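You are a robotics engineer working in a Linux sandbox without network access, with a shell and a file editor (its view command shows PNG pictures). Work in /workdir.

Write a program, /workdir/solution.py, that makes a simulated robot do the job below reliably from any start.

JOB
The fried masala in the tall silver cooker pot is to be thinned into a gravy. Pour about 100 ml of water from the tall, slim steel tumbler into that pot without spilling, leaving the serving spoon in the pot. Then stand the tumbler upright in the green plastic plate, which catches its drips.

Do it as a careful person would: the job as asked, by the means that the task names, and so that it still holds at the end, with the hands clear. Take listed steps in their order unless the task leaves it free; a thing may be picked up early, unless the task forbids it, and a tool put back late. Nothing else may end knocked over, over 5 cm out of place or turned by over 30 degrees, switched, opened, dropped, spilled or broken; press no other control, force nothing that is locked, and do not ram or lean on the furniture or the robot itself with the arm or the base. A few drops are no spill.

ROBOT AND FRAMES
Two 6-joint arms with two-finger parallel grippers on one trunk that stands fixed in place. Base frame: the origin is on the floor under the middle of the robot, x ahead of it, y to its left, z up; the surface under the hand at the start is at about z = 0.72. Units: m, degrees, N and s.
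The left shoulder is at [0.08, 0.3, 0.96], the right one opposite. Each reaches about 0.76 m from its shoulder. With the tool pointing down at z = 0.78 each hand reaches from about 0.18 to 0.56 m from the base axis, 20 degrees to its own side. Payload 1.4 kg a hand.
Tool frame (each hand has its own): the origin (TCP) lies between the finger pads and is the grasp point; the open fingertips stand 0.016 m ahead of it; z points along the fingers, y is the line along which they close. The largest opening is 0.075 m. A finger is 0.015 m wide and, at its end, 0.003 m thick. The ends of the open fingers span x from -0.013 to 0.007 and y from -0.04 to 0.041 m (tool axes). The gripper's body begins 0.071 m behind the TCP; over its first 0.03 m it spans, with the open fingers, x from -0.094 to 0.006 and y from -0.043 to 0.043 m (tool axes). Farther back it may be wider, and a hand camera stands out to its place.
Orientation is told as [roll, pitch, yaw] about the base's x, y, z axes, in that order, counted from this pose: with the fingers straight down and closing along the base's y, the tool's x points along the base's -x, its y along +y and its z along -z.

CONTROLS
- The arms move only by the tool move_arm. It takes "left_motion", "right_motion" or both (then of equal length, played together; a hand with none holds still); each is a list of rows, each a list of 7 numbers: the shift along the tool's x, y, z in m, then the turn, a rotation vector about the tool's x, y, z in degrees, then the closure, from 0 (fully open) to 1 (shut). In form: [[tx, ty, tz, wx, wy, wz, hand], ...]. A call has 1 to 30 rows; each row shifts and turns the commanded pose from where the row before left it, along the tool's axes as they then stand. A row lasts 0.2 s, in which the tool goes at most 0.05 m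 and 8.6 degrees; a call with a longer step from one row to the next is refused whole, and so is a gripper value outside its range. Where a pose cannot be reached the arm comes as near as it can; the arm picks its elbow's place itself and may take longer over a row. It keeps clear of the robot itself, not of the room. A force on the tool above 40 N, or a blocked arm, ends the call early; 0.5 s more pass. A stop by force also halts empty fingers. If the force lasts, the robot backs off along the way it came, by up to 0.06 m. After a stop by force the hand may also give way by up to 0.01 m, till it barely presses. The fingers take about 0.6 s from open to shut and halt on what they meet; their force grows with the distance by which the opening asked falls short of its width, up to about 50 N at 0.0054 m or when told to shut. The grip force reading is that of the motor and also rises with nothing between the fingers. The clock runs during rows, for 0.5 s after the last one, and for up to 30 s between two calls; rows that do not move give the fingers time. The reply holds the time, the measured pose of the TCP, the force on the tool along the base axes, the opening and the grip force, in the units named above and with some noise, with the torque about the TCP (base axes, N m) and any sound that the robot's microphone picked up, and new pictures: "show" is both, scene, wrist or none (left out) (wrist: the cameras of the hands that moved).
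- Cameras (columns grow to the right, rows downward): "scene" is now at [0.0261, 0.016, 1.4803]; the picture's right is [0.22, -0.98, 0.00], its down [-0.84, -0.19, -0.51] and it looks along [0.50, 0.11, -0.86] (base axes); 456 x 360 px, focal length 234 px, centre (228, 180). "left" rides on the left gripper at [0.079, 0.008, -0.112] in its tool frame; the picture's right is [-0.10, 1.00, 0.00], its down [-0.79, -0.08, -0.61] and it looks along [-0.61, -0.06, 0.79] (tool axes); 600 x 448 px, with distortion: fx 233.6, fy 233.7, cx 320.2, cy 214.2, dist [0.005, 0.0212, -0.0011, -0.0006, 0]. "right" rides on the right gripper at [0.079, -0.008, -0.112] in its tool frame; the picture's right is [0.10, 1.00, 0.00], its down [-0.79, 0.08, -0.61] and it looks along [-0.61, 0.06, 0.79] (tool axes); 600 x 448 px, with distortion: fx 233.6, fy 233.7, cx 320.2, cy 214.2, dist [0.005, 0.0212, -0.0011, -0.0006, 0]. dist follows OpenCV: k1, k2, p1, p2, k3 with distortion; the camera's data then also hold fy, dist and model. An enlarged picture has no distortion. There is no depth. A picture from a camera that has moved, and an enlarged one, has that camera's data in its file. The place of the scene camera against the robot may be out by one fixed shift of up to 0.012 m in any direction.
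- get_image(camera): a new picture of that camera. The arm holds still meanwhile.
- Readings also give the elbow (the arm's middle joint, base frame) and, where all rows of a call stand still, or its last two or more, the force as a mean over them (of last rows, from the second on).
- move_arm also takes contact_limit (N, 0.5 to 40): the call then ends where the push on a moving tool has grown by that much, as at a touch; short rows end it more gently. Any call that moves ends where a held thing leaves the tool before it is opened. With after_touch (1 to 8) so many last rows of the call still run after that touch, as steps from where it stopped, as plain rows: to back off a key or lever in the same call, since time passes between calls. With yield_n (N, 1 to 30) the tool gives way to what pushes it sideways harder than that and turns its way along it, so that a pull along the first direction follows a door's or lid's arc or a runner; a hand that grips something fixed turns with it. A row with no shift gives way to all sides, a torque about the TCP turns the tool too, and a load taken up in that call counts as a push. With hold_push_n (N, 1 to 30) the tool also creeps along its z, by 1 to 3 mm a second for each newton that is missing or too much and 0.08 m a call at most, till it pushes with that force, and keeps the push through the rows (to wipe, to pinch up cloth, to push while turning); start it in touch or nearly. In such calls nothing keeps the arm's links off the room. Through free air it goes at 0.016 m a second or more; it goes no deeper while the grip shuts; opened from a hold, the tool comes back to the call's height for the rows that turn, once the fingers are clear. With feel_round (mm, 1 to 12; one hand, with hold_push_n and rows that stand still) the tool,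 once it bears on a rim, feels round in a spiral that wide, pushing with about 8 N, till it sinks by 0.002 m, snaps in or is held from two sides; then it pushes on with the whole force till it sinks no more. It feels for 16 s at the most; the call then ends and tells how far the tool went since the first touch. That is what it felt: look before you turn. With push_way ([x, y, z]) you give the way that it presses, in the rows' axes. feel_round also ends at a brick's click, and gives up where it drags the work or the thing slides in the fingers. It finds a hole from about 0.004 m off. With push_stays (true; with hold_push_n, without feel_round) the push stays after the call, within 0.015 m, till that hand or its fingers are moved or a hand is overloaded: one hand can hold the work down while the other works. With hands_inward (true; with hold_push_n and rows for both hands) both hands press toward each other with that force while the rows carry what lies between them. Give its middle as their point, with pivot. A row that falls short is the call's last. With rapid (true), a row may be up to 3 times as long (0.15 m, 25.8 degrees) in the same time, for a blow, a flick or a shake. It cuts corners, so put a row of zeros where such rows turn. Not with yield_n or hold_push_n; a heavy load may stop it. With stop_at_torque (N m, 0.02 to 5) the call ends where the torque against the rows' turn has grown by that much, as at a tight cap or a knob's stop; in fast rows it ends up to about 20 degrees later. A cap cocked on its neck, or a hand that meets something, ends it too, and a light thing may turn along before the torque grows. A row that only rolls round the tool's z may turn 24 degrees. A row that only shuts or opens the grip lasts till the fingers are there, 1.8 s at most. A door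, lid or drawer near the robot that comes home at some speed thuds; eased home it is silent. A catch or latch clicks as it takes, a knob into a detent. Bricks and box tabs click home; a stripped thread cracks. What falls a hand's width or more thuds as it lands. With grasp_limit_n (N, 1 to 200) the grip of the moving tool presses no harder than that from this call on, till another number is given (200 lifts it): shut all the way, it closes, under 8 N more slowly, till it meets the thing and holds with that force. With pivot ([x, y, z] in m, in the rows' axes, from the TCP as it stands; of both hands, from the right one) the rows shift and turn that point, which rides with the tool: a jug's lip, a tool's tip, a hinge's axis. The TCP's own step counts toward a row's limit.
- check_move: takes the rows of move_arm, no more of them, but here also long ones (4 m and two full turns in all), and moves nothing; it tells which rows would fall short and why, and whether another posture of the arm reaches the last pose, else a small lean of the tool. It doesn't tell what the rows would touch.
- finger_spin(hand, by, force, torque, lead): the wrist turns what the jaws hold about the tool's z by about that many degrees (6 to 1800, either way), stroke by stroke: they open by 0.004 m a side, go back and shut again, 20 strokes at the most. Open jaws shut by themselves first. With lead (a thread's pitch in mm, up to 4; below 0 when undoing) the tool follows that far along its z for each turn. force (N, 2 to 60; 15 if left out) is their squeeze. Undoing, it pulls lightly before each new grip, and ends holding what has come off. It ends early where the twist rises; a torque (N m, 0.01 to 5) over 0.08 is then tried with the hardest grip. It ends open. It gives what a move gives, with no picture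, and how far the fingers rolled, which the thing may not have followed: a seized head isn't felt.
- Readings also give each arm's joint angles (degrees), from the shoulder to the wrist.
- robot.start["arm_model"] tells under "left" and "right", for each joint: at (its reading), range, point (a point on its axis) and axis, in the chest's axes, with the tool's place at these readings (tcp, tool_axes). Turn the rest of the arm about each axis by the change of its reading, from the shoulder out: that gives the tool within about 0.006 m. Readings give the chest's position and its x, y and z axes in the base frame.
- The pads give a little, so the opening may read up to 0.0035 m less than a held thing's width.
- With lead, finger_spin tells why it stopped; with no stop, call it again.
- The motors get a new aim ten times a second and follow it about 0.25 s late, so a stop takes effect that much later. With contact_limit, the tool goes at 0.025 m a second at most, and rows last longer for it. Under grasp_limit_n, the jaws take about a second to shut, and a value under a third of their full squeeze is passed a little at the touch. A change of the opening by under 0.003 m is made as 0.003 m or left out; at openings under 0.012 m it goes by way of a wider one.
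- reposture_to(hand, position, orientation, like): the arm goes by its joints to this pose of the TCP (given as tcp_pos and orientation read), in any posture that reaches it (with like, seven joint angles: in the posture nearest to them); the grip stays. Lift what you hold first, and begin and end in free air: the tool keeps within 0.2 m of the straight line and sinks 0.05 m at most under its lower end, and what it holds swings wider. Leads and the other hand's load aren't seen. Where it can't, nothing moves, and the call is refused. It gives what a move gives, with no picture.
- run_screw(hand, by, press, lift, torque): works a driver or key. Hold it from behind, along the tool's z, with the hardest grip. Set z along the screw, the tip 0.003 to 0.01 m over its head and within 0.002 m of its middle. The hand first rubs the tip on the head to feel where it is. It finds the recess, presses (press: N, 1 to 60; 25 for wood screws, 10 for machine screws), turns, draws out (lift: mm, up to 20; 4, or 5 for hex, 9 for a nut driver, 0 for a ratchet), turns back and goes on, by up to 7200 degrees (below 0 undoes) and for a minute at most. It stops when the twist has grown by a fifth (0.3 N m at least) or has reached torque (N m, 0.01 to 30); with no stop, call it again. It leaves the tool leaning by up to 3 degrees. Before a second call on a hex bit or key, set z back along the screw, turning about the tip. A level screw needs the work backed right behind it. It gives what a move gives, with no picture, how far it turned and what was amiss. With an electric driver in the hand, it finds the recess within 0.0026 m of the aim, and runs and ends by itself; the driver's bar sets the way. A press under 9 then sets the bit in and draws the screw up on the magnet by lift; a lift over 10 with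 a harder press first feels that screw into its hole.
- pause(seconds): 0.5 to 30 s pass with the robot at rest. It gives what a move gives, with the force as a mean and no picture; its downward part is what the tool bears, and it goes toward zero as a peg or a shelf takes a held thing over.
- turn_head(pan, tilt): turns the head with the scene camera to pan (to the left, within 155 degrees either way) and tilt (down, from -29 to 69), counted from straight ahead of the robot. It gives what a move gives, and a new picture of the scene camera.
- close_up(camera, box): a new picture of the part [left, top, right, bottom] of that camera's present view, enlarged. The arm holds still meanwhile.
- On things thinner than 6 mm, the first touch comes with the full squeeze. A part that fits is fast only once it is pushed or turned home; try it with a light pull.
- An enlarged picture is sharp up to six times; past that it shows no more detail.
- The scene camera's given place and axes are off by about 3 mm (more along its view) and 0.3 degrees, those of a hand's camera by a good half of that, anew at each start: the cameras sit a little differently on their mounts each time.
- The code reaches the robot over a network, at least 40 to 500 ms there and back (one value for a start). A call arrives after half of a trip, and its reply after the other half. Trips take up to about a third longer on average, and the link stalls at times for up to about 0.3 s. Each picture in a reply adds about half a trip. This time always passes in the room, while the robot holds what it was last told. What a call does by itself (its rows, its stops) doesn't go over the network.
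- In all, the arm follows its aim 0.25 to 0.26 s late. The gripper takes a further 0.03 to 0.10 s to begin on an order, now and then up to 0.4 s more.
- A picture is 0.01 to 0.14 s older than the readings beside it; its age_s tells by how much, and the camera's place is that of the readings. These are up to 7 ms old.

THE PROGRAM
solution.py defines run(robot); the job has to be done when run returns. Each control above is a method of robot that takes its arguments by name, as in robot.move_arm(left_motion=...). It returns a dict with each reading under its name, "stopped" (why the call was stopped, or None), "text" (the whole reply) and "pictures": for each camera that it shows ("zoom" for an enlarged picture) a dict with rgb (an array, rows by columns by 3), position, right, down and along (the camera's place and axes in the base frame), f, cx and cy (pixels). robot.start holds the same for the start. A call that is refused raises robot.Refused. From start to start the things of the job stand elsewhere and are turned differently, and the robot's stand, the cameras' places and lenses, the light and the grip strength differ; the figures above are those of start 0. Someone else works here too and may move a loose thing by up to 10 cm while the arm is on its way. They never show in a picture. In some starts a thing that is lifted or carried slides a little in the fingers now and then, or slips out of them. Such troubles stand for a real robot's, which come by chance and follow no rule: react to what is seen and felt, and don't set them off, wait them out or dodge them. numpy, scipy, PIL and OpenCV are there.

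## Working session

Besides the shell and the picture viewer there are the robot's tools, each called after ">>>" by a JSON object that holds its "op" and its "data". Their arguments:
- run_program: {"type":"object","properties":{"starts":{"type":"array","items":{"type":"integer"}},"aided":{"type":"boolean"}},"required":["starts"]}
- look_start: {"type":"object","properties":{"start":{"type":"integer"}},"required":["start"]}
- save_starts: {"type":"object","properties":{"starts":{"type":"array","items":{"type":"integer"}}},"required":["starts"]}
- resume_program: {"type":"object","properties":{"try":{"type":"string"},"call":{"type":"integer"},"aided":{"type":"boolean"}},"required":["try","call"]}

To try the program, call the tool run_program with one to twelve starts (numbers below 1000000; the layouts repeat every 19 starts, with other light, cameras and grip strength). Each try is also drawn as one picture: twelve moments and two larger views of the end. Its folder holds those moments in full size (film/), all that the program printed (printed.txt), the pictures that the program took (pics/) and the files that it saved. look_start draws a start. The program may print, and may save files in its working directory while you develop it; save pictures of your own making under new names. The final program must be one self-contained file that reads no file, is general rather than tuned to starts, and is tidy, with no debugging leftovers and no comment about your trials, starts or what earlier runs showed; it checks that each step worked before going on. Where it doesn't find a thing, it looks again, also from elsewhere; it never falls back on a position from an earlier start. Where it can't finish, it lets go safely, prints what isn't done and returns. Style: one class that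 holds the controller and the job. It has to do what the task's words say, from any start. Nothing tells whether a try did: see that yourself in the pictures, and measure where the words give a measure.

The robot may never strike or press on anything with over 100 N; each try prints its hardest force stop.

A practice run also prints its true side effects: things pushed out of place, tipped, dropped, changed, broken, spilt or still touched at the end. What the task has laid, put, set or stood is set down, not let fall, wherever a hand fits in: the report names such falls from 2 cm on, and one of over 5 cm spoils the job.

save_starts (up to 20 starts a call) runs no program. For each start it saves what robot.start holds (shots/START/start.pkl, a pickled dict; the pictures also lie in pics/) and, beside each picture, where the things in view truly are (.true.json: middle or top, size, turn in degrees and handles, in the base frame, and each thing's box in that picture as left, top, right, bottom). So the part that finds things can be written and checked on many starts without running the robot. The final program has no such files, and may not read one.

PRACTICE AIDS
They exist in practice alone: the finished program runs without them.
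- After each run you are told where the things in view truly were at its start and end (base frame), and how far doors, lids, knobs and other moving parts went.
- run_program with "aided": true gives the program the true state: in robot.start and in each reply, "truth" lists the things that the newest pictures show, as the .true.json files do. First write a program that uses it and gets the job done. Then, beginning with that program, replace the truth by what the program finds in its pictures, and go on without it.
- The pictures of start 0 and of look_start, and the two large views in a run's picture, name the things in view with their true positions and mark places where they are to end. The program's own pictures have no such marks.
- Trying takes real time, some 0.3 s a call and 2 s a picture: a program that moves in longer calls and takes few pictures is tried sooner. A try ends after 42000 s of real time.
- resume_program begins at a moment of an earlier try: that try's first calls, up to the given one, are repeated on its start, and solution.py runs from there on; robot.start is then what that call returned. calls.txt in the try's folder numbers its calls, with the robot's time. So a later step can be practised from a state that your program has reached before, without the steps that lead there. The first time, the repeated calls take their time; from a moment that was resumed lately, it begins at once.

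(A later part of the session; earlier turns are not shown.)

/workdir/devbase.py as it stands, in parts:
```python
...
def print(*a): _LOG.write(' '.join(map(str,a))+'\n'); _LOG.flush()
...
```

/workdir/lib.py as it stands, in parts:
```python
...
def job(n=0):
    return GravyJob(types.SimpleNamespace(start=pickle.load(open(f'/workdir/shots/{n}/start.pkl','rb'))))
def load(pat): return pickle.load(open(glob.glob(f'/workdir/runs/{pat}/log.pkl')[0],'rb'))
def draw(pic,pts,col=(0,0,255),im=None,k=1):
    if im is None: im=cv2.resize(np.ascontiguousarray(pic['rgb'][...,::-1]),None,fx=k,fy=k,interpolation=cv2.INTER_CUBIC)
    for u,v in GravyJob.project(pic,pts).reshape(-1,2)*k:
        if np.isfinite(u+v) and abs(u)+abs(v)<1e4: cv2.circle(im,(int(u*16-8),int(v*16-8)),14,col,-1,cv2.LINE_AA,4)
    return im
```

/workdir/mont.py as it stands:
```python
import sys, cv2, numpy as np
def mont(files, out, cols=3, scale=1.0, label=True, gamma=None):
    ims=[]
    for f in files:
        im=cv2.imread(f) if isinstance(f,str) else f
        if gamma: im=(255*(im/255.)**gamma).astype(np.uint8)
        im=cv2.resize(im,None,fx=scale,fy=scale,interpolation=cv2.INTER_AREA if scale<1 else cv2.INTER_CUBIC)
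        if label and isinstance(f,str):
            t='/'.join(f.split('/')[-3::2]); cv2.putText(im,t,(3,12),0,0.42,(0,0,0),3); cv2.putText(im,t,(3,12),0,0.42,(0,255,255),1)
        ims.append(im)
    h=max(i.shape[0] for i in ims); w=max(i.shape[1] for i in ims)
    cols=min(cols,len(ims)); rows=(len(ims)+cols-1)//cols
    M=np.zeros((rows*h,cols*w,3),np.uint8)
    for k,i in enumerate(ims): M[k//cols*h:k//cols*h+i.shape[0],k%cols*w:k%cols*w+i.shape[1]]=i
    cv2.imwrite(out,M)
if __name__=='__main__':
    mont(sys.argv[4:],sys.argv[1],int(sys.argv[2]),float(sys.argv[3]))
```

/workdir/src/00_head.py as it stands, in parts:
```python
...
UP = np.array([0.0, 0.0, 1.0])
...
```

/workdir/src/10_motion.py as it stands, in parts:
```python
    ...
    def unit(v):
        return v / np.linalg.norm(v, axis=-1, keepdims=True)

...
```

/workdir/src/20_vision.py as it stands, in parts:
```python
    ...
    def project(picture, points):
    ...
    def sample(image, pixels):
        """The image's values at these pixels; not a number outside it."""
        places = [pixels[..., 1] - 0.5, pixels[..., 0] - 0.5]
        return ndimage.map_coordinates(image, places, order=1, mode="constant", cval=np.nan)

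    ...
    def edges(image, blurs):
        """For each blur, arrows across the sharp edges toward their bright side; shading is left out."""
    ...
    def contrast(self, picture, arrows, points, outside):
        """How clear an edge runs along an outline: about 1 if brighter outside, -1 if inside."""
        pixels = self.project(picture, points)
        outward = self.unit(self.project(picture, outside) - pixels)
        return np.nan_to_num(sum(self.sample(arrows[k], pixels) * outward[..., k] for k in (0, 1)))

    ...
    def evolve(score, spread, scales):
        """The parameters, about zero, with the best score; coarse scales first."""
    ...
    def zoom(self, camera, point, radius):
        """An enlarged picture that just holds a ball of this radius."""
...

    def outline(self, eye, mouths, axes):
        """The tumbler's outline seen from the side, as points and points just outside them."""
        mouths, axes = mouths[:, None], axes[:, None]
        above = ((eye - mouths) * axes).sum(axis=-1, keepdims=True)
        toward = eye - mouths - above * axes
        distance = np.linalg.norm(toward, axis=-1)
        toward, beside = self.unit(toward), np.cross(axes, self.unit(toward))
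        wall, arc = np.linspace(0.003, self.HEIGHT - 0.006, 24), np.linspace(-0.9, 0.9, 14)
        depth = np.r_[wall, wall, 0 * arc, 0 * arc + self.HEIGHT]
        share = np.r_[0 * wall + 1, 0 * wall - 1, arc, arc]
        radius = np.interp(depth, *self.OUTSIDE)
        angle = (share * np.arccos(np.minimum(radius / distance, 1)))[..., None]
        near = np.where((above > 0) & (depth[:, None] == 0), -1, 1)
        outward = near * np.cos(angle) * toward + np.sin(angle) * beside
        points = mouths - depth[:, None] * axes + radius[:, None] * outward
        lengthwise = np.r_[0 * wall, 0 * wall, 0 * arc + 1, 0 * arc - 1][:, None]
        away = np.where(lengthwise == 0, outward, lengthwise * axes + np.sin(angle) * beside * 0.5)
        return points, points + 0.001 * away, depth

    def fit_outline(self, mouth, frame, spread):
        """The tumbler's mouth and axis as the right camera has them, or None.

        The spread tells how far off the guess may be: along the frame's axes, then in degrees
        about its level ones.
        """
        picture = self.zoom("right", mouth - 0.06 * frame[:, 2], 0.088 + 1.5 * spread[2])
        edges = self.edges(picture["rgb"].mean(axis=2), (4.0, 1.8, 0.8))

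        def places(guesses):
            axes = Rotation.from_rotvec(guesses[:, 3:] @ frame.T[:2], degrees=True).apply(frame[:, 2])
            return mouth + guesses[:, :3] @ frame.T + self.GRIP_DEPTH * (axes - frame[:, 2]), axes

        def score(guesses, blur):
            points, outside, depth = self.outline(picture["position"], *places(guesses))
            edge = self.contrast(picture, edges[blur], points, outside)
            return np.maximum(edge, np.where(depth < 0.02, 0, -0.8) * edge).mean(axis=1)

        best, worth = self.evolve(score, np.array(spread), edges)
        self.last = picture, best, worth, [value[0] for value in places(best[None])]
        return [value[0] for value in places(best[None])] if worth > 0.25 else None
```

```bash
cd /workdir; cat dev.py lib.py t11.py t5.py; ls tries 2>/dev/null | tail -80
```

```text
import pickle, traceback
np.set_printoptions(precision=4, suppress=True, linewidth=190)
_LOG = open('dev.txt', 'w')
def say(*a): _LOG.write(' '.join(map(str, a)) + '\n'); _LOG.flush()
class Logged(GravyJob):
    def __init__(s, robot):
        super().__init__(robot); s.log = []; s.tag = ''; s.T = {}
    def call(s, name, **kw):
        import sys
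        r = super().call(name, **kw)
        for t in r.get('truth') or []: s.T[t['name']] = t
        if r.get('stopped'): say('STOPPED', r['stopped'])
        if name == 'move_arm':
            extra = [l for l in r['text'].split('\n') if not l.startswith(('left_', 'right_', 'chest', 'head', 'time', 'left joints', 'right joints'))]
            if extra: say('   text:', extra)
        if r.get('pictures'):
            f = sys._getframe(1); names = []
            while f and len(names) < 4: names.append(f.f_code.co_name); f = f.f_back
            s.log.append(dict(tag=s.tag, via=names, cam=kw.get('camera'), pics=r['pictures'], truth=r.get('truth'), held=s.held, skew=s.skew,
                              read={k: v for k, v in s.state.items() if k not in ('pictures', 'truth', 'arm_model')}))
        if PEEK and name == 'pause' and kw.get('seconds', 0) >= 3:
            p = s.pose('right')[0]; s.tag = 'peek'
            s.zoom('scene', p, 0.13); s.call('get_image', camera='left'); s.call('get_image', camera='right'); s.tag = ''
            say('PEEK force', s.state['right_contact_force'], 'true', s.T.get('steel tumbler'), 'read', s.in_hand()[0] - 0.064 * s.in_hand()[1][:, 2], s.tilt())
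        return r
    def rep(s, tag, h='right'):
        p, R = s.pose(h); pa, Ra = s.forward(h, s.aim[h])[:2]
        say(f"{tag} t={s.state['time']} p={p} err={(1000*(p-pa)).round(1)} rot={Rotation.from_matrix(R@Ra.T).as_rotvec(degrees=True).round(1)} dq={(s.joints(h)-s.aim[h]).round(2)} q={s.joints(h).round()} w={s.state[h+'_gripper_width']}")
    def glide(s, *a, **k):
        super().glide(*a, **k); s.rep('  glide')
    def settle(s, hand, *a, **k):
        super().settle(hand, *a, **k); s.rep('  settle', hand)
    def search(s, name, middle, reach):
        r = super().search(name, middle, reach); say('search', name, np.round(middle, 3), r); return r
    def inspect(s, name, place, leniency=1.0):
        r = super().inspect(name, place, leniency); say('  inspect', name, place, r, 'score', round(s.last, 2), 'LENIENT' * (leniency > 1)); return r
    def fit_outline(s, mouth, frame, spread):
        r = super().fit_outline(mouth, frame, spread); p, R = s.pose('right'); pic, b, w, (m, u) = s.last
        s.log[-1]['fit'] = (mouth, frame, spread, m, u, w)
        t = s.T.get('steel tumbler', {})
        say('outline', s.log[-1]['via'][3], 'd', (b[:3] * 1000).round(1), 'lean', b[3:].round(1), 'score', round(w, 2), 'tool', (R.T @ (m - p) * 1000).round(1), 'mouth', m, 'true', t.get('centre'), t.get('tilt'))
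        return r
    def fit_rim(s, pic, mouth, frame, spread):
        m, w = super().fit_rim(pic, mouth, frame, spread); s.log[-1].update(m=mouth, frame=frame, rim=(m, w, spread))
        say('   rim', (frame.T @ (m - mouth) * 1000).round(1), round(w, 2)); return m, w
    def fit_water(s, pic, mouth, frame):
        ml, w = super().fit_water(pic, mouth, frame); s.log[-1].update(tag='g', water=(ml, w, s.last[1]))
        say('water', round(ml, 1), 'score', round(w, 2), 'eps', np.degrees(s.last[0][1:]).round(1), 'D', round(np.linalg.norm(mouth - pic['position']), 3), 'true tilt', s.T.get('steel tumbler', {}).get('tilt')); return ml, w
    def tip(s, goal):
        say('TIP at', s.state['time'])
        if MODE == 'dry':
            s.tilt_to(55); s.tilt_to(45); s.dry = True; return goal
        r = super().tip(goal); say('tip goal', round(goal, 2), 'reached', round(r, 2)); return r
    def gauge(s, expected=None):
        if getattr(s, 'dry', False): s.full += 100; return s.left
        return super().gauge(expected)
    def plan_pour(s):
        if MODE == 'table': s.seen_at['pot'] = np.array([0.55, 0.0])
        r = super().plan_pour(); say('plan', s.place('pot'), r); return r
    def still_there(s, name): return True if MODE == 'table' and name == 'pot' else super().still_there(name)
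    def let_go(s):
        say('LETGO', traceback.format_exc()[-400:]); super().let_go()
    def attempt(s, what, *steps):
        def wrap(f):
            def g():
                try: f()
                except Exception: say('TROUBLE', traceback.format_exc()[-900:]); raise
            return g
        return super().attempt(what, *map(wrap, steps))
    def save(s): pickle.dump(s.log, open('log.pkl', 'wb'))


def run(robot):
    J = Logged(robot)
    try:
        J.run(); say('END at', J.state['time']); J.tag = 'end'
        if 'pot' in J.seen_at: J.zoom('scene', np.r_[J.seen_at['pot'], 0.78], 0.17)
    finally: J.save()
import pickle,time,types,glob
exec(''.join(open(f).read() for f in sorted(glob.glob('/workdir/src/*.py'))))
np.set_printoptions(precision=3,suppress=True,linewidth=190)
from mont import mont
def job(n=0):
    return GravyJob(types.SimpleNamespace(start=pickle.load(open(f'/workdir/shots/{n}/start.pkl','rb'))))
def load(pat): return pickle.load(open(glob.glob(f'/workdir/runs/{pat}/log.pkl')[0],'rb'))
def draw(pic,pts,col=(0,0,255),im=None,k=1):
    if im is None: im=cv2.resize(np.ascontiguousarray(pic['rgb'][...,::-1]),None,fx=k,fy=k,interpolation=cv2.INTER_CUBIC)
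    for u,v in GravyJob.project(pic,pts).reshape(-1,2)*k:
        if np.isfinite(u+v) and abs(u)+abs(v)<1e4: cv2.circle(im,(int(u*16-8),int(v*16-8)),14,col,-1,cv2.LINE_AA,4)
    return im
from lib import *
import sys
J=job(0); ims=[]
for r,idx in [a.split(':') for a in sys.argv[1:]]:
    F=[e for e in load(r) if 'fit' in e]
    for i in map(int,idx.split(',')):
        e=F[i]; p=e['pics']['zoom']; mouth,frame,spread,m,u,w=e['fit']
        pts,_,_=J.outline(p['position'],m[None],u[None]); im=draw(p,pts)
        cv2.putText(im,f'{r} {i} {w:.2f}',(3,14),0,.5,(0,255,255),1); ims.append(im)
mont(ims,'pics/a.png',4,.68,gamma=.85)
from lib import *
J=job(0); J.aim={h:J.parked(h) for h in J.aim}; print(J.aim)
R=J.sideways(0,21); J.held=(R.T@np.array([.004,0,.056]),R.T)
J.seen_at={'plate':np.array([.5,-.2])}
for x,y in [(.53,.15),(.53,.2),(.53,.25),(.58,.15),(.58,.2),(.58,.25),(.6,.265),(.63,.15),(.63,.2),(.645,.215),(.63,.25),(.68,.15),(.45,.15),(.48,.3),(.55,.33),(.56,.07)]:
    J.seen_at['pot']=np.array([x,y]); t=time.time()
    try:
        p=J.plan_pour(); pose=J.tilted(p,45)
        print(x,y,'swing',round(p['azimuth']-J.bearing((x,y))),'twist',p['twist'],'back',p['back'],p['offset'],[J.watch_joints(p,pose,d) is not None for d in J.GAUGE_DISTANCES],'lipz',[round(J.in_hand(J.tilted(p,a))[0][2]-.033*np.sin(np.radians(a)),3) for a in (64,72,80)],round(time.time()-t,1))
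    except RuntimeError as e: print(x,y,e)
J.seen_at['pot']=np.array([.58,.25])
for y in (-.15,-.05,.05):
    o=[]
    for x in (.33,.38,.42,.5,.6,.68,.71,.74,.77):
        try: o.append(round(J.side_azimuth(np.array([x,y,.848]),J.APPROACH)-J.bearing((x,y))))
        except RuntimeError: o.append(None)
    print(y,o)
f=J.turn(UP,J.bearing(J.ASIDE)); print(J.inverse('right',*J.holding(f,J.ASIDE+.056*UP)))
```

```bash
cd /workdir; ls runs; for s in 8 11 12 15 16; do echo == $s; grep -E 'outline|TROUBLE|search' runs/015_start$s*/dev.txt | cut -c1-220 | head -14; done; cat mont.py
```

```text
002_start0
003_start0
004_start3
005_start0
005_start1
005_start2
005_start3
005_start4
005_start5
005_start6
005_start7
005_start8
005_start9
006_start10
006_start11
006_start12
006_start13
006_start14
006_start15
006_start16
006_start17
006_start18
007_start0
007_start3
008_start1
008_start2
008_start4
009_start0
009_start1
009_start2
010_start0
010_start5
011_start0
012_start0
013_start0
014_start0
015_start10
015_start11
015_start12
015_start13
015_start14
015_start15
015_start16
015_start17
015_start6
015_start7
015_start8
015_start9
== 8
search pot [0.56 0.  ] [0.5792 0.2003]
search plate [0.56 0.  ] [ 0.5346 -0.2644]
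search tumbler [0.56 0.  ] [ 0.5332 -0.0316]
outline sight_standing d [-14.3  -6.   26.9] lean [ 4.9 -0.1] score 0.3 tool [-53.1 -10.7  96.7] mouth [ 0.526  -0.0481  0.8747] true [0.53, -0.03, 0.784] 0
outline sight_standing d [ 13.3   1.4 -15.4] lean [ 2.1 -1.6] score 0.35 tool [-63.2  -2.   69.7] mouth [ 0.5375 -0.0449  0.8601] true [0.53, -0.03, 0.784] 0
search tumbler [ 0.537 -0.041] [ 0.5333 -0.0316]
outline sight_standing d [ 5.5  3.8 -1.3] lean [-0.2  0.8] score 0.39 tool [-72.4   5.1  34.5] mouth [ 0.5416 -0.041   0.8583] true [0.53, -0.03, 0.784] 0
outline sight_standing d [ 0.5  0.6 -0.7] lean [-1.   2.4] score 0.35 tool [-61.9   1.    7. ] mouth [ 0.5432 -0.0382  0.8566] true [0.53, -0.03, 0.784] 0
outline sight_standing d [ 2.2  0.3 -0.8] lean [-0.3  1.8] score 0.41 tool [-55.    1.4 -12.3] mouth [ 0.5447 -0.0377  0.8554] true [0.53, -0.03, 0.784] 0
outline sight_held d [  1.6  -0.3 -22.4] lean [1.3 3.5] score 0.47 tool [-36.2  -0.7  -1.5] mouth [ 0.5475 -0.0345  0.861 ] true [0.529, -0.03, 0.812] 2
outline sight_held d [0.4 0.6 0.4] lean [ 0.3 -0.5] score 0.56 tool [-36.6  -0.4  -1.8] mouth [0.5668 0.1868 0.9919] true [0.587, 0.163, 0.956] 44
outline sight_held d [-0.2 -0.5 -0.2] lean [-0.1  1. ] score 0.62 tool [-36.6  -0.7  -1. ] mouth [ 0.5421 -0.2704  0.8897] true [0.526, -0.265, 0.843] 2
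search plate [ 0.535 -0.264] [ 0.5345 -0.2643]
search tumbler [ 0.534 -0.264] [ 0.5402 -0.2694]
== 11
search pot [0.56 0.  ] [0.6303 0.2576]
search plate [0.56 0.  ] [ 0.5849 -0.1729]
search tumbler [0.56 0.  ] [0.5636 0.043 ]
outline sight_standing d [  5.9 -17.2  25.6] lean [3.7 4. ] score 0.25 tool [-68.3 -21.5 115.3] mouth [0.5834 0.0313 0.8734] true [0.56, 0.036, 0.784] 0
search pot [0.56 0.  ] [0.6304 0.2575]
search plate [0.56 0.  ] [ 0.5849 -0.1729]
search tumbler [0.56 0.  ] [0.5636 0.043 ]
outline sight_standing d [  2.7 -17.1  26.6] lean [4.  5.4] score 0.24 tool [-65.4 -21.7 112.7] mouth [0.5819 0.0301 0.8742] true [0.56, 0.036, 0.784] 0
search pot [0.56 0.  ] [0.6303 0.2575]
search plate [0.56 0.  ] [ 0.5849 -0.1729]
search tumbler [0.56 0.  ] [0.5636 0.043 ]
outline sight_standing d [  6.9 -17.5  25.2] lean [3.7 3.9] score 0.25 tool [-68.7 -21.5 116.9] mouth [0.5843 0.0316 0.8729] true [0.56, 0.036, 0.784] 0
outline sight_standing d [  0.1 -21.5  15.3] lean [-1.4 -0.6] score 0.12 tool [-86.5 -23.1  47.2] mouth [0.6025 0.0154 0.8919] true [0.56, 0.036, 0.784] 0
search pot [0.56 0.  ] [0.6303 0.2575]
== 12
search pot [0.56 0.  ] [0.5728 0.2036]
search plate [0.56 0.  ] [ 0.4889 -0.2223]
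search tumbler [0.56 0.  ] [0.5051 0.0394]
outline sight_standing d [ 5.9 -9.1 16. ] lean [-1.  -1.2] score 0.36 tool [-57.1 -10.4 117.3] mouth [0.5139 0.0358 0.864 ] true [0.51, 0.035, 0.784] 0
outline sight_standing d [  3.1   1.  -13.1] lean [ 2.  -0.6] score 0.49 tool [-60.5  -0.8  59.5] mouth [0.5146 0.0362 0.8498] true [0.51, 0.035, 0.784] 0
search tumbler [0.515 0.037] [0.5052 0.0392]
outline sight_standing d [0.8 1.8 1.2] lean [ 0.  -1.4] score 0.57 tool [-71.7   1.8  27.1] mouth [0.5128 0.0364 0.8501] true [0.51, 0.035, 0.784] 0
outline sight_standing d [0.  3.9 1.1] lean [0.1 0.4] score 0.55 tool [-61.6   4.    3.8] mouth [0.5108 0.0397 0.8497] true [0.51, 0.035, 0.784] 0
outline sight_standing d [-0.7  1.   1.8] lean [0.1 0.4] score 0.47 tool [-54.4  -0.6 -18.1] mouth [0.5096 0.0401 0.8501] true [0.51, 0.035, 0.784] 0
outline sight_held d [-0.   0.7  0.8] lean [-0.8 -0.2] score 0.47 tool [-53.9   0.2 -17.7] mouth [0.5087 0.0434 0.8825] true [0.509, 0.038, 0.815] 1
outline sight_held d [1.6 0.7 0.1] lean [-0.5  0.9] score 0.56 tool [-54.9   1.4 -15.4] mouth [0.5565 0.1964 0.9937] true [0.592, 0.162, 0.942] 45
outline sight_held d [-0.  -0.1  0.3] lean [ 1.3 -0.6] score 0.48 tool [-55.    0.1 -16.1] mouth [ 0.4913 -0.2234  0.8898] true [0.49, -0.221, 0.827] 2
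search plate [ 0.489 -0.222] [ 0.4868 -0.2219]
search tumbler [ 0.487 -0.222] [ 0.4965 -0.2154]
== 15
search pot [0.56 0.  ] [0.5757 0.2529]
search plate [0.56 0.  ] [ 0.5656 -0.2324]
search tumbler [0.56 0.  ] [0.4944 0.0467]
outline sight_standing d [-12.5 -18.2  19.3] lean [-3.8  1.1] score 0.25 tool [-53.4 -16.1 102.5] mouth [0.4945 0.0282 0.8672] true [0.496, 0.045, 0.784] 0
search pot [0.56 0.  ] [0.5757 0.2529]
search plate [0.56 0.  ] [ 0.5656 -0.2325]
search tumbler [0.56 0.  ] [0.4944 0.0467]
outline sight_standing d [-11.1 -18.6  21.4] lean [-4.   3.3] score 0.24 tool [-50.8 -13.2 104.9] mouth [0.4973 0.0303 0.8692] true [0.496, 0.045, 0.784] 0
search pot [0.56 0.  ] [0.5757 0.2529]
search plate [0.56 0.  ] [ 0.5656 -0.2324]
search tumbler [0.56 0.  ] [0.4944 0.0467]
outline sight_standing d [-13.5 -18.7  20.4] lean [-3.9 -0.1] score 0.24 tool [-46.4 -17.2 101.8] mouth [0.4931 0.0266 0.8682] true [0.496, 0.045, 0.784] 0
search pot [0.56 0.  ] [0.5757 0.2529]
search plate [0.56 0.  ] [ 0.5656 -0.2325]
== 16
search pot [0.56 0.  ] [0.5787 0.2537]
search plate [0.56 0.  ] [ 0.5531 -0.2487]
search tumbler [0.56 0.  ] [ 0.5747 -0.0036]
outline sight_standing d [ 6.1 14.7  8.2] lean [0.6 3.1] score 0.18 tool [-55.2  16.3 127.3] mouth [0.5755 0.0132 0.8561] true [0.573, -0.004, 0.784] 0
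search pot [0.56 0.  ] [0.5786 0.2537]
search plate [0.56 0.  ] [ 0.5531 -0.2486]
search tumbler [0.56 0.  ] [ 0.5747 -0.0035]
outline sight_standing d [14.4 16.6  5.3] lean [ 1.5 -0.8] score 0.18 tool [-54.9  13.8 132.6] mouth [0.5788 0.0164 0.8532] true [0.573, -0.004, 0.784] 0
search pot [0.56 0.  ] [0.5786 0.2537]
search plate [0.56 0.  ] [ 0.553  -0.2486]
search tumbler [0.56 0.  ] [ 0.5746 -0.0034]
outline sight_standing d [13.  17.   7.1] lean [3.8 0.7] score 0.18 tool [-55.8  13.9 131.6] mouth [0.5799 0.0149 0.8549] true [0.573, -0.004, 0.784] 0
search pot [0.56 0.  ] [0.5787 0.2537]
search plate [0.56 0.  ] [ 0.5531 -0.2485]
import sys, cv2, numpy as np
def mont(files, out, cols=3, scale=1.0, label=True, gamma=None):
    ims=[]
    for f in files:
        im=cv2.imread(f) if isinstance(f,str) else f
        if gamma: im=(255*(im/255.)**gamma).astype(np.uint8)
        im=cv2.resize(im,None,fx=scale,fy=scale,interpolation=cv2.INTER_AREA if scale<1 else cv2.INTER_CUBIC)
        if label and isinstance(f,str):
            t='/'.join(f.split('/')[-3::2]); cv2.putText(im,t,(3,12),0,0.42,(0,0,0),3); cv2.putText(im,t,(3,12),0,0.42,(0,255,255),1)
        ims.append(im)
    h=max(i.shape[0] for i in ims); w=max(i.shape[1] for i in ims)
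    cols=min(cols,len(ims)); rows=(len(ims)+cols-1)//cols
    M=np.zeros((rows*h,cols*w,3),np.uint8)
    for k,i in enumerate(ims): M[k//cols*h:k//cols*h+i.shape[0],k%cols*w:k%cols*w+i.shape[1]]=i
    cv2.imwrite(out,M)
if __name__=='__main__':
    mont(sys.argv[4:],sys.argv[1],int(sys.argv[2]),float(sys.argv[3]))
```

```bash
cd /workdir; python3 t11.py 015_start8:0,1 015_start11:0,1 015_start12:0,1 015_start15:0,1 015_start16:0,1 015_start6:0,1
```

```text
(no output)
```

View /workdir/pics/a.png

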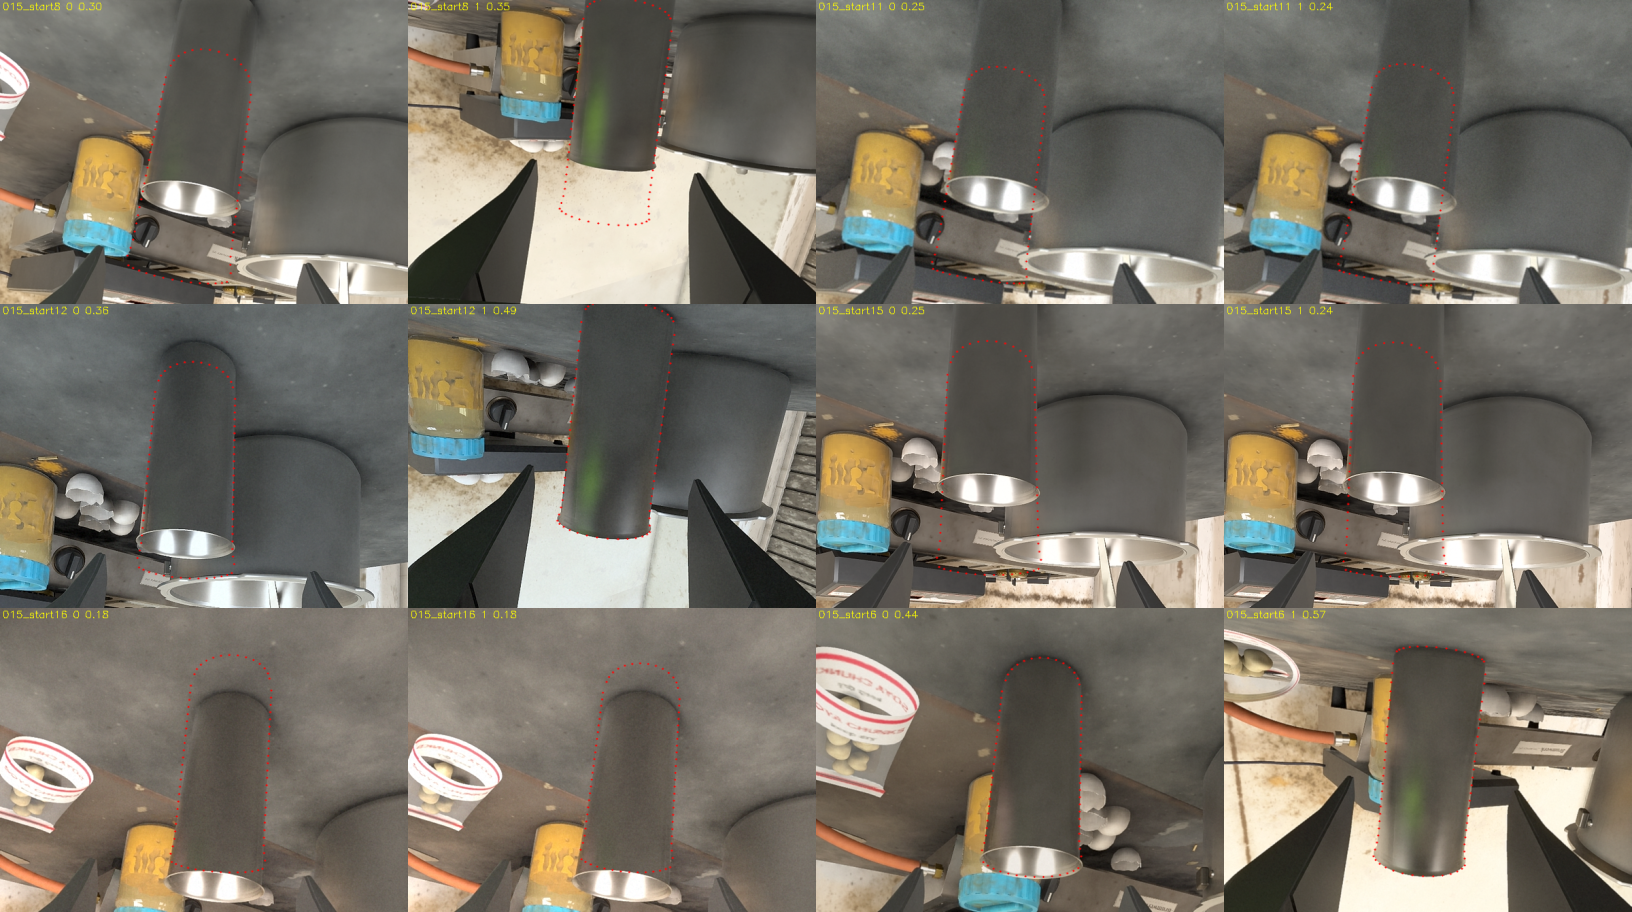

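```bash
cd /workdir; cp -r src src_v2; python3 - <<'E'
s=open('src/20_vision.py').read()
a=s.index("    def outline(self"); b=s.index("    def fit_outline(")
s=s[:a]+'''    def outline(self, eye, mouths, axes):
        """The tumbler's outline seen from the side: points, points just outside them, and how
        much an edge that is dark on its outer side counts there."""
        mouths, axes = mouths[:, None], axes[:, None]
        above = ((eye - mouths) * axes).sum(axis=-1, keepdims=True)
        toward = eye - mouths - above * axes
        distance = np.linalg.norm(toward, axis=-1)
        toward, beside = self.unit(toward), np.cross(axes, self.unit(toward))
        wall, arc = np.linspace(0.003, self.HEIGHT - 0.006, 20), np.linspace(-0.9, 0.9, 14)
        part = np.repeat(["wall", "wall", "base", "near rim", "far rim"], [20, 20, 14, 14, 14])
        depth = np.r_[wall, wall, 0 * arc + self.HEIGHT, 0 * arc, 0 * arc]
        share = np.r_[0 * wall + 1, 0 * wall - 1, arc, arc, arc + 0.06]
        radius = np.interp(depth, *self.OUTSIDE)
        angle = (share * np.arccos(np.minimum(radius / distance, 1)))[..., None]
        behind = (above > 0) & (part == "far rim")[:, None]
        outward = np.where(behind, -1, 1) * np.cos(angle) * toward + np.sin(angle) * beside
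        points = mouths - depth[:, None] * axes + radius[:, None] * outward
        away = np.where((part == "wall")[:, None], outward, np.where(depth > 0, -1, 1)[:, None] * axes)
        return points, points + 0.001 * away, np.where(behind[..., 0] | (depth > 0.02), 0.8, 0.0)

'''+s[b:]
s=s.replace('''            points, outside, depth = self.outline(picture["position"], *places(guesses))
            edge = self.contrast(picture, edges[blur], points, outside)
            return np.maximum(edge, np.where(depth < 0.02, 0, -0.8) * edge).mean(axis=1)''','''            points, outside, reverse = self.outline(picture["position"], *places(guesses))
            edge = self.contrast(picture, edges[blur], points, outside)
            return np.maximum(edge, -reverse * edge).mean(axis=1)''')
open('src/20_vision.py','w').write(s)
E
cat > t17.py <<'E'
# refit logged outlines with the present code
from lib import *
import sys
from multiprocessing import Pool
def refit(a):
    r,i,spread2=a
    J=job(0); e=[e for e in load(r) if 'fit' in e][i]; p=e['pics']['zoom']; mouth,frame,spread,m,u,w=e['fit']
    J.zoom=lambda *a:p
    t=time.time(); J.fit_outline(mouth,frame,spread2 or spread); _,b,w2,(m2,u2)=J.last
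    pts,_,_=J.outline(p['position'],m2[None],u2[None]); im=draw(p,pts)
    cv2.putText(im,f'{r} {i} {w:.2f} -> {w2:.2f}',(3,14),0,.5,(0,255,255),1)
    print(r,i,round(w,2),round(w2,2),(b[:3]*1000).round(1),b[3:].round(1),'moved',((m2-m)*1000).round(1),round(time.time()-t,1),flush=True)
    return im
if __name__=='__main__':
    spread=eval(sys.argv[1])
    jobs=[(r,int(i),spread) for r,idx in [a.split(':') for a in sys.argv[2:]] for i in idx.split(',')]
    with Pool(4) as P: ims=P.map(refit,jobs)
    mont(ims,'pics/a.png',4,.68,gamma=.85)
E
nproc; python3 t17.py "(0.013,0.015,0.015,3.5,3.5)" $(for s in 6 7 8 9 10 11 12 13 14 15 16 17; do echo 015_start$s:0; done)
```

```text
2
015_start7 0 0.34 0.48 [ 9.8 13.1 15.2] [ 1.2 -4.1] moved [ 0.7  0.3 -5.7] 2.2
015_start8 0 0.3 0.35 [-9.  -6.9 27. ] [5.7 3.9] moved [ 8.8  3.2 -0.1] 2.4
015_start6 0 0.44 0.51 [-1.5 11.7 13.9] [ 0.  -3.4] moved [0.8 0.5 2.6] 2.5
015_start9 0 0.35 0.39 [8.3 9.7 3.6] [ 2.8 -1.5] moved [-6.5 -5.7  1.6] 2.5
015_start10 0 0.37 0.4 [-1.2 -3.1 -4.5] [4.1 1. ] moved [ 3.9  2.3 -0.9] 2.1
015_start12 0 0.36 0.44 [ 8.4 -9.3  0.7] [-0.9 -0.6] moved [  2.7   1.6 -15.3] 2.2
015_start11 0 0.25 0.31 [ 11.7 -17.2  23.7] [1.  4.9] moved [ 4.1  6.  -1.8] 2.3
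015_start13 0 0.46 0.47 [ 8.2 11.9 -3.5] [3.3 1.3] moved [5.5 0.7 0.1] 2.3
015_start14 0 0.38 0.41 [5.6 8.6 6.2] [-2.1 -1.5] moved [ 4.1  2.  -4.4] 2.2
015_start17 0 0.27 0.39 [12.1 18.8 14.6] [ 2.2 -3.9] moved [ 1.1  0.8 -2.2] 1.8
015_start16 0 0.18 0.37 [ 8.8 15.1 27.6] [ 2.9 -5.8] moved [-4.3 -4.6 19.1] 2.0
015_start15 0 0.25 0.34 [ -8.5 -19.2  20.3] [-2.4  6. ] moved [8.3 3.7 0.8] 2.2
```

View /workdir/pics/a.png

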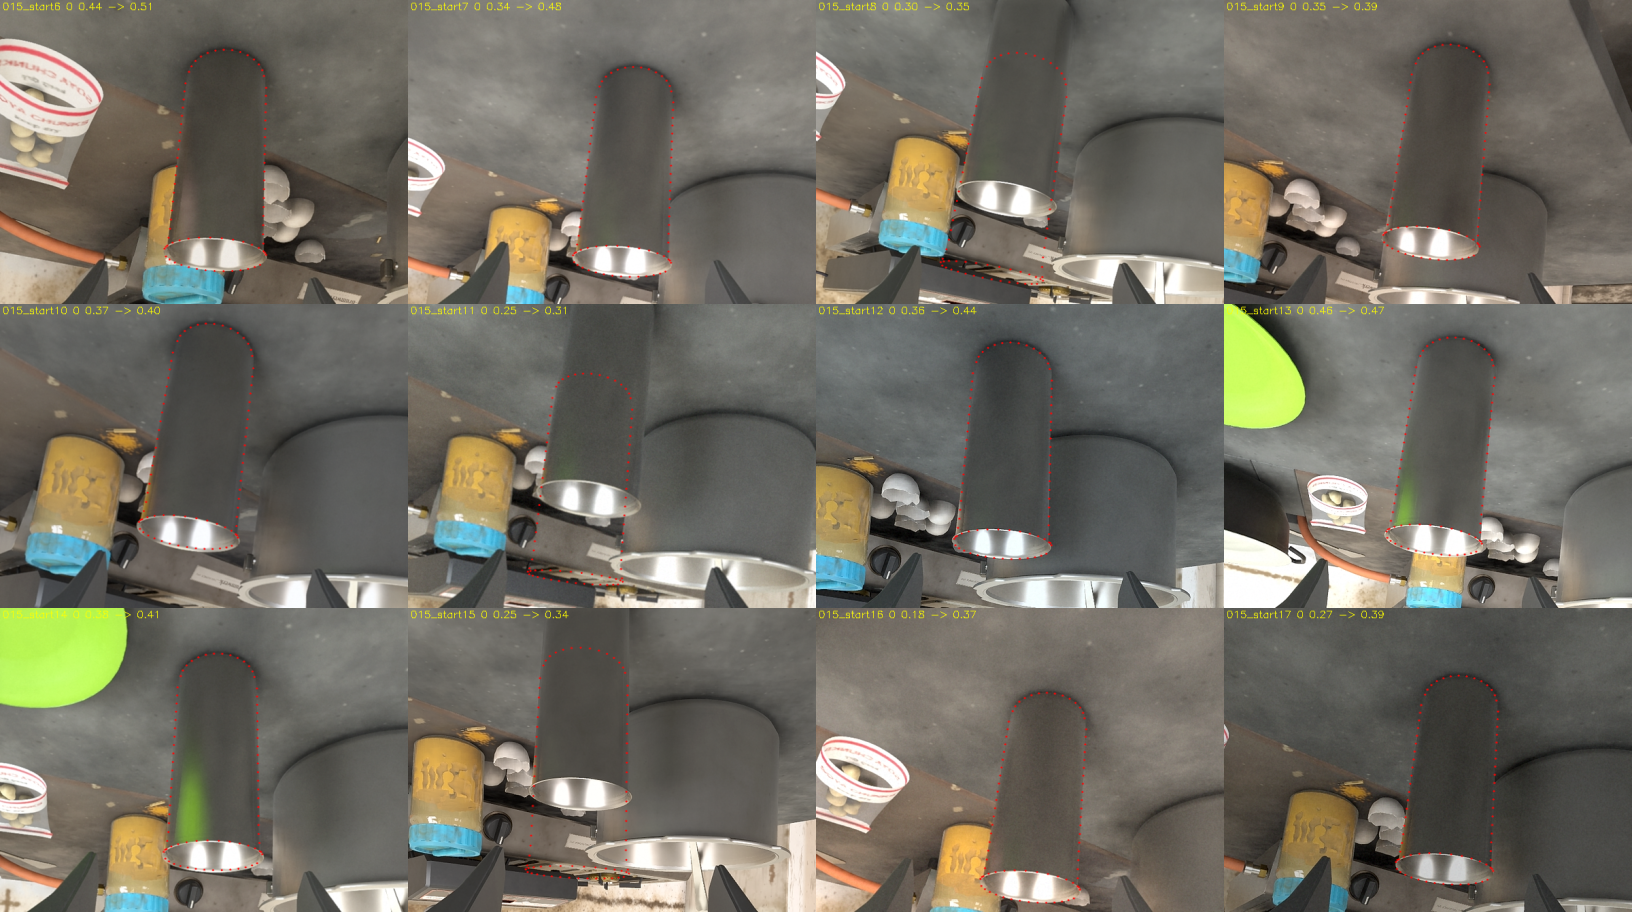

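```bash
cd /workdir; cat > t18.py <<'E'
from lib import *
import sys
J=job(0); ims=[]
for s in (8,11,15,6,16):
  e=[e for e in load(f'015_start{s}') if 'fit' in e][0]; p=e['pics']['zoom']; mouth,frame,spread,m,u,w=e['fit']
  J.zoom=lambda *a:p
  for dz,sz in ((-0.02,0.003),(0.02,0.003)) if s in (8,11,15) else ((0.01,.015),):
    J.fit_outline(mouth+dz*UP,frame,(0.013,0.015,sz,3.5,3.5)); _,b,w2,(m2,u2)=J.last
    pts,out,rev=J.outline(p['position'],m2[None],u2[None]); ed=J.edges(p['rgb'].mean(axis=2),(4.0,1.8,0.8))
    for bl in ed:
        c=J.contrast(p,ed[bl],pts,out); c=np.maximum(c,-rev*c)[0]
        print(s,dz,bl,round(w2,2),(b[:3]*1000).round(1),b[3:].round(1),[round(x.mean(),2) for x in np.split(c,[20,40,54,68])])
    ims.append(draw(p,pts))
  print(p['f'],p['cx'],p['cy'])
mont(ims,'pics/a.png',4,.68,gamma=.85)
E
python3 t18.py
```

```text
8 -0.02 4.0 0.32 [-5.1 -2.1  0.3] [ 3.8 -0.1] [np.float64(0.3), np.float64(0.22), np.float64(0.04), np.float64(0.31), np.float64(0.42)]
8 -0.02 1.8 0.32 [-5.1 -2.1  0.3] [ 3.8 -0.1] [np.float64(0.37), np.float64(0.23), np.float64(0.02), np.float64(0.44), np.float64(0.49)]
8 -0.02 0.8 0.32 [-5.1 -2.1  0.3] [ 3.8 -0.1] [np.float64(0.39), np.float64(0.22), np.float64(0.01), np.float64(0.56), np.float64(0.47)]
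8 0.02 4.0 0.34 [-8.7 -6.9  6.9] [5.7 3.9] [np.float64(0.34), np.float64(0.26), np.float64(0.01), np.float64(0.27), np.float64(0.55)]
8 0.02 1.8 0.34 [-8.7 -6.9  6.9] [5.7 3.9] [np.float64(0.48), np.float64(0.2), np.float64(0.01), np.float64(0.5), np.float64(0.64)]
8 0.02 0.8 0.34 [-8.7 -6.9  6.9] [5.7 3.9] [np.float64(0.55), np.float64(0.17), np.float64(0.01), np.float64(0.52), np.float64(0.66)]
588.1 301.3 454.9
11 -0.02 4.0 0.33 [-15.6 -10.2  -0.7] [2.7 3. ] [np.float64(0.2), np.float64(0.1), np.float64(0.02), np.float64(0.4), np.float64(0.4)]
11 -0.02 1.8 0.33 [-15.6 -10.2  -0.7] [2.7 3. ] [np.float64(0.22), np.float64(0.14), np.float64(0.02), np.float64(0.63), np.float64(0.59)]
11 -0.02 0.8 0.33 [-15.6 -10.2  -0.7] [2.7 3. ] [np.float64(0.23), np.float64(0.15), np.float64(0.02), np.float64(0.8), np.float64(0.65)]
11 0.02 4.0 0.31 [ 12.2 -17.2   3.6] [0.9 4.9] [np.float64(0.28), np.float64(0.13), np.float64(0.01), np.float64(0.42), np.float64(0.49)]
11 0.02 1.8 0.31 [ 12.2 -17.2   3.6] [0.9 4.9] [np.float64(0.3), np.float64(0.13), np.float64(0.04), np.float64(0.57), np.float64(0.74)]
11 0.02 0.8 0.31 [ 12.2 -17.2   3.6] [0.9 4.9] [np.float64(0.29), np.float64(0.14), np.float64(0.07), np.float64(0.58), np.float64(0.71)]
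585.7 300.1 455.1
15 -0.02 4.0 0.27 [-13.3 -20.4  -3. ] [-2.7 -0.6] [np.float64(0.23), np.float64(0.15), np.float64(0.0), np.float64(0.3), np.float64(0.21)]
15 -0.02 1.8 0.27 [-13.3 -20.4  -3. ] [-2.7 -0.6] [np.float64(0.29), np.float64(0.17), np.float64(0.0), np.float64(0.41), np.float64(0.29)]
15 -0.02 0.8 0.27 [-13.3 -20.4  -3. ] [-2.7 -0.6] [np.float64(0.38), np.float64(0.18), np.float64(0.0), np.float64(0.55), np.float64(0.31)]
15 0.02 4.0 0.34 [ -8.5 -19.2   0.3] [-2.4  6. ] [np.float64(0.28), np.float64(0.15), np.float64(0.0), np.float64(0.46), np.float64(0.72)]
15 0.02 1.8 0.34 [ -8.5 -19.2   0.3] [-2.4  6. ] [np.float64(0.32), np.float64(0.13), np.float64(0.01), np.float64(0.75), np.float64(0.79)]
15 0.02 0.8 0.34 [ -8.5 -19.2   0.3] [-2.4  6. ] [np.float64(0.36), np.float64(0.11), np.float64(0.01), np.float64(0.75), np.float64(0.71)]
593.1 303.9 448.1
6 0.01 4.0 0.52 [-1.5 11.7  3.9] [ 0.  -3.4] [np.float64(0.28), np.float64(0.34), np.float64(0.22), np.float64(0.26), np.float64(0.36)]
6 0.01 1.8 0.52 [-1.5 11.7  3.9] [ 0.  -3.4] [np.float64(0.43), np.float64(0.44), np.float64(0.31), np.float64(0.49), np.float64(0.56)]
6 0.01 0.8 0.52 [-1.5 11.7  3.9] [ 0.  -3.4] [np.float64(0.44), np.float64(0.47), np.float64(0.38), np.float64(0.72), np.float64(0.68)]
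580.9 302.5 467.6
16 0.01 4.0 0.37 [ 8.7 15.1 17.6] [ 3.  -5.8] [np.float64(0.25), np.float64(0.16), np.float64(0.18), np.float64(0.36), np.float64(0.27)]
16 0.01 1.8 0.37 [ 8.7 15.1 17.6] [ 3.  -5.8] [np.float64(0.28), np.float64(0.2), np.float64(0.26), np.float64(0.54), np.float64(0.48)]
16 0.01 0.8 0.37 [ 8.7 15.1 17.6] [ 3.  -5.8] [np.float64(0.28), np.float64(0.22), np.float64(0.31), np.float64(0.73), np.float64(0.58)]
590.6 295.1 458.3
```

View /workdir/pics/a.png

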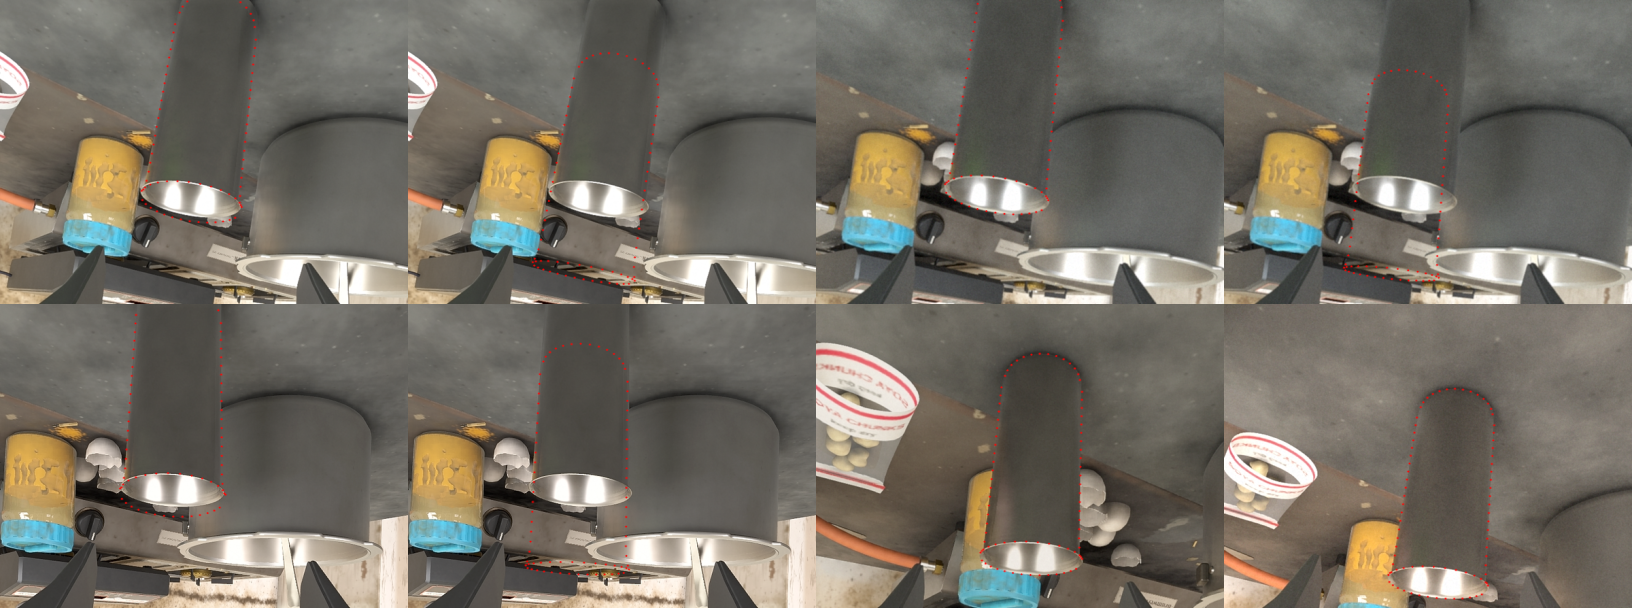

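```bash
cd /workdir; python3 - <<'E'
s=open('src/20_vision.py').read()
a=s.index("    def fit_outline(")
s=s[:a]+'''    def fit_outline(self, mouth, frame, spread):
        """The tumbler's mouth and axis as the right camera has them, or None.

        It shows as edges along its outline with none on the wall between them. The spread tells
        how far off the guess may be: along the frame's axes, then in degrees about its level ones.
        """
        picture = self.zoom("right", mouth - 0.065 * frame[:, 2], 0.088 + 2.5 * spread[2])
        edges = self.edges(picture["rgb"].mean(axis=2), (4.0, 1.8, 0.8))
        clutter = ndimage.gaussian_filter(np.hypot(*edges[0.8]), 4.0)

        def places(guesses):
            axes = Rotation.from_rotvec(guesses[:, 3:] @ frame.T[:2], degrees=True).apply(frame[:, 2])
            return mouth + guesses[:, :3] @ frame.T + self.GRIP_DEPTH * (axes - frame[:, 2]), axes

        def score(guesses, blur):
            points, outside, reverse, wall = self.outline(picture["position"], *places(guesses))
            edge = self.contrast(picture, edges[blur], points, outside)
            marks = np.nan_to_num(self.sample(clutter, self.project(picture, wall)))
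            return np.maximum(edge, -reverse * edge).mean(axis=1) - 1.5 * marks.mean(axis=1)

        best, worth = self.evolve(score, np.array(spread), edges)
        self.last = picture, best, worth, [value[0] for value in places(best[None])]
        return [value[0] for value in places(best[None])] if worth > 0.2 else None
'''
a=s.index("    def outline(self"); b=s.index("    def fit_outline(")
s=s[:a]+'''    def outline(self, eye, mouths, axes):
        """The tumbler seen from the side: points of its outline, points just outside them, how
        much an edge counts there that is darker outside, and points on the wall's face."""
        mouths, axes = mouths[:, None], axes[:, None]
        above = ((eye - mouths) * axes).sum(axis=-1, keepdims=True)
        toward = eye - mouths - above * axes
        distance = np.linalg.norm(toward, axis=-1)
        toward, beside = self.unit(toward), np.cross(axes, self.unit(toward))
        wall, arc = np.linspace(0.003, self.HEIGHT - 0.006, 20), np.linspace(-0.9, 0.9, 14)
        part = np.repeat(["side", "side", "base", "near rim", "far rim", "face"], [20, 20, 14, 14, 14, 20])
        depth = np.r_[wall, wall, 0 * arc + self.HEIGHT, 0 * arc, 0 * arc, np.linspace(0.006, 0.11, 20)]
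        share = np.r_[0 * wall + 1, 0 * wall - 1, arc, arc, arc + 0.06, np.tile([-0.3, 0, 0.3, 0], 5)]
        radius = np.interp(depth, *self.OUTSIDE)
        angle = (share * np.arccos(np.minimum(radius / distance, 1)))[..., None]
        behind = (above > 0) & (part == "far rim")[:, None]
        outward = np.where(behind, -1, 1) * np.cos(angle) * toward + np.sin(angle) * beside
        points = mouths - depth[:, None] * axes + radius[:, None] * outward
        away = np.where((part == "side")[:, None], outward, np.where(depth > 0, -1, 1)[:, None] * axes)
        reverse, edge = np.where(behind[..., 0] | (depth > 0.02), 0.8, 0.0), part != "face"
        return points[:, edge], (points + 0.001 * away)[:, edge], reverse[:, edge], points[:, ~edge]

'''+s[b:]
open('src/20_vision.py','w').write(s)
E
sed -i 's/pts,_,_=J.outline(\(.*\)); im=/pts=J.outline(\1)[0]; im=/' t17.py t11.py;  python3 t17.py "(0.013,0.015,0.016,3.5,3.5)" $(for s in 6 7 8 9 10 11 12 13 14 15 16 17; do echo 015_start$s:0; done)
```

```text
015_start7 0 0.34 0.43 [ 9.8 13.1 15.2] [ 1.2 -4.1] moved [ 0.6  0.3 -5.7] 3.4
015_start8 0 0.3 0.28 [ -5.1  -2.1 -19.7] [ 3.8 -0.1] moved [  5.5   8.9 -46.5] 3.5
015_start9 0 0.35 0.31 [8.3 9.7 3.6] [ 2.8 -1.5] moved [-6.5 -5.7  1.6] 3.5
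015_start6 0 0.44 0.44 [-1.5 11.7 13.9] [ 0.  -3.4] moved [0.8 0.5 2.6] 3.5
015_start10 0 0.37 0.35 [-1.2 -3.1 -4.5] [4.1 1. ] moved [ 3.9  2.3 -0.8] 3.5
015_start13 0 0.46 0.4 [ 8.2 11.9 -3.5] [3.3 1.3] moved [5.5 0.7 0.1] 3.3
015_start11 0 0.25 0.19 [-15.6 -10.2 -20.7] [2.7 3. ] moved [-22.9  -6.  -46.2] 3.4
015_start12 0 0.36 0.34 [ 8.4 -9.3  0.7] [-0.9 -0.6] moved [  2.7   1.6 -15.3] 3.4
015_start15 0 0.25 0.29 [ -7.4 -21.2 -32.5] [-2.2  6.2] moved [ 10.7   2.8 -52.1] 3.3
015_start14 0 0.38 0.4 [1.8 8.1 8.6] [-1.9 -2.8] moved [-0.4 -0.2 -2.1] 3.3
015_start16 0 0.18 0.23 [ 8.7 15.1 27.6] [ 3.  -5.7] moved [-4.3 -4.6 19.1] 3.4
015_start17 0 0.27 0.27 [12.  18.8 14.6] [ 2.2 -3.9] moved [ 1.1  0.8 -2.2] 3.4
```

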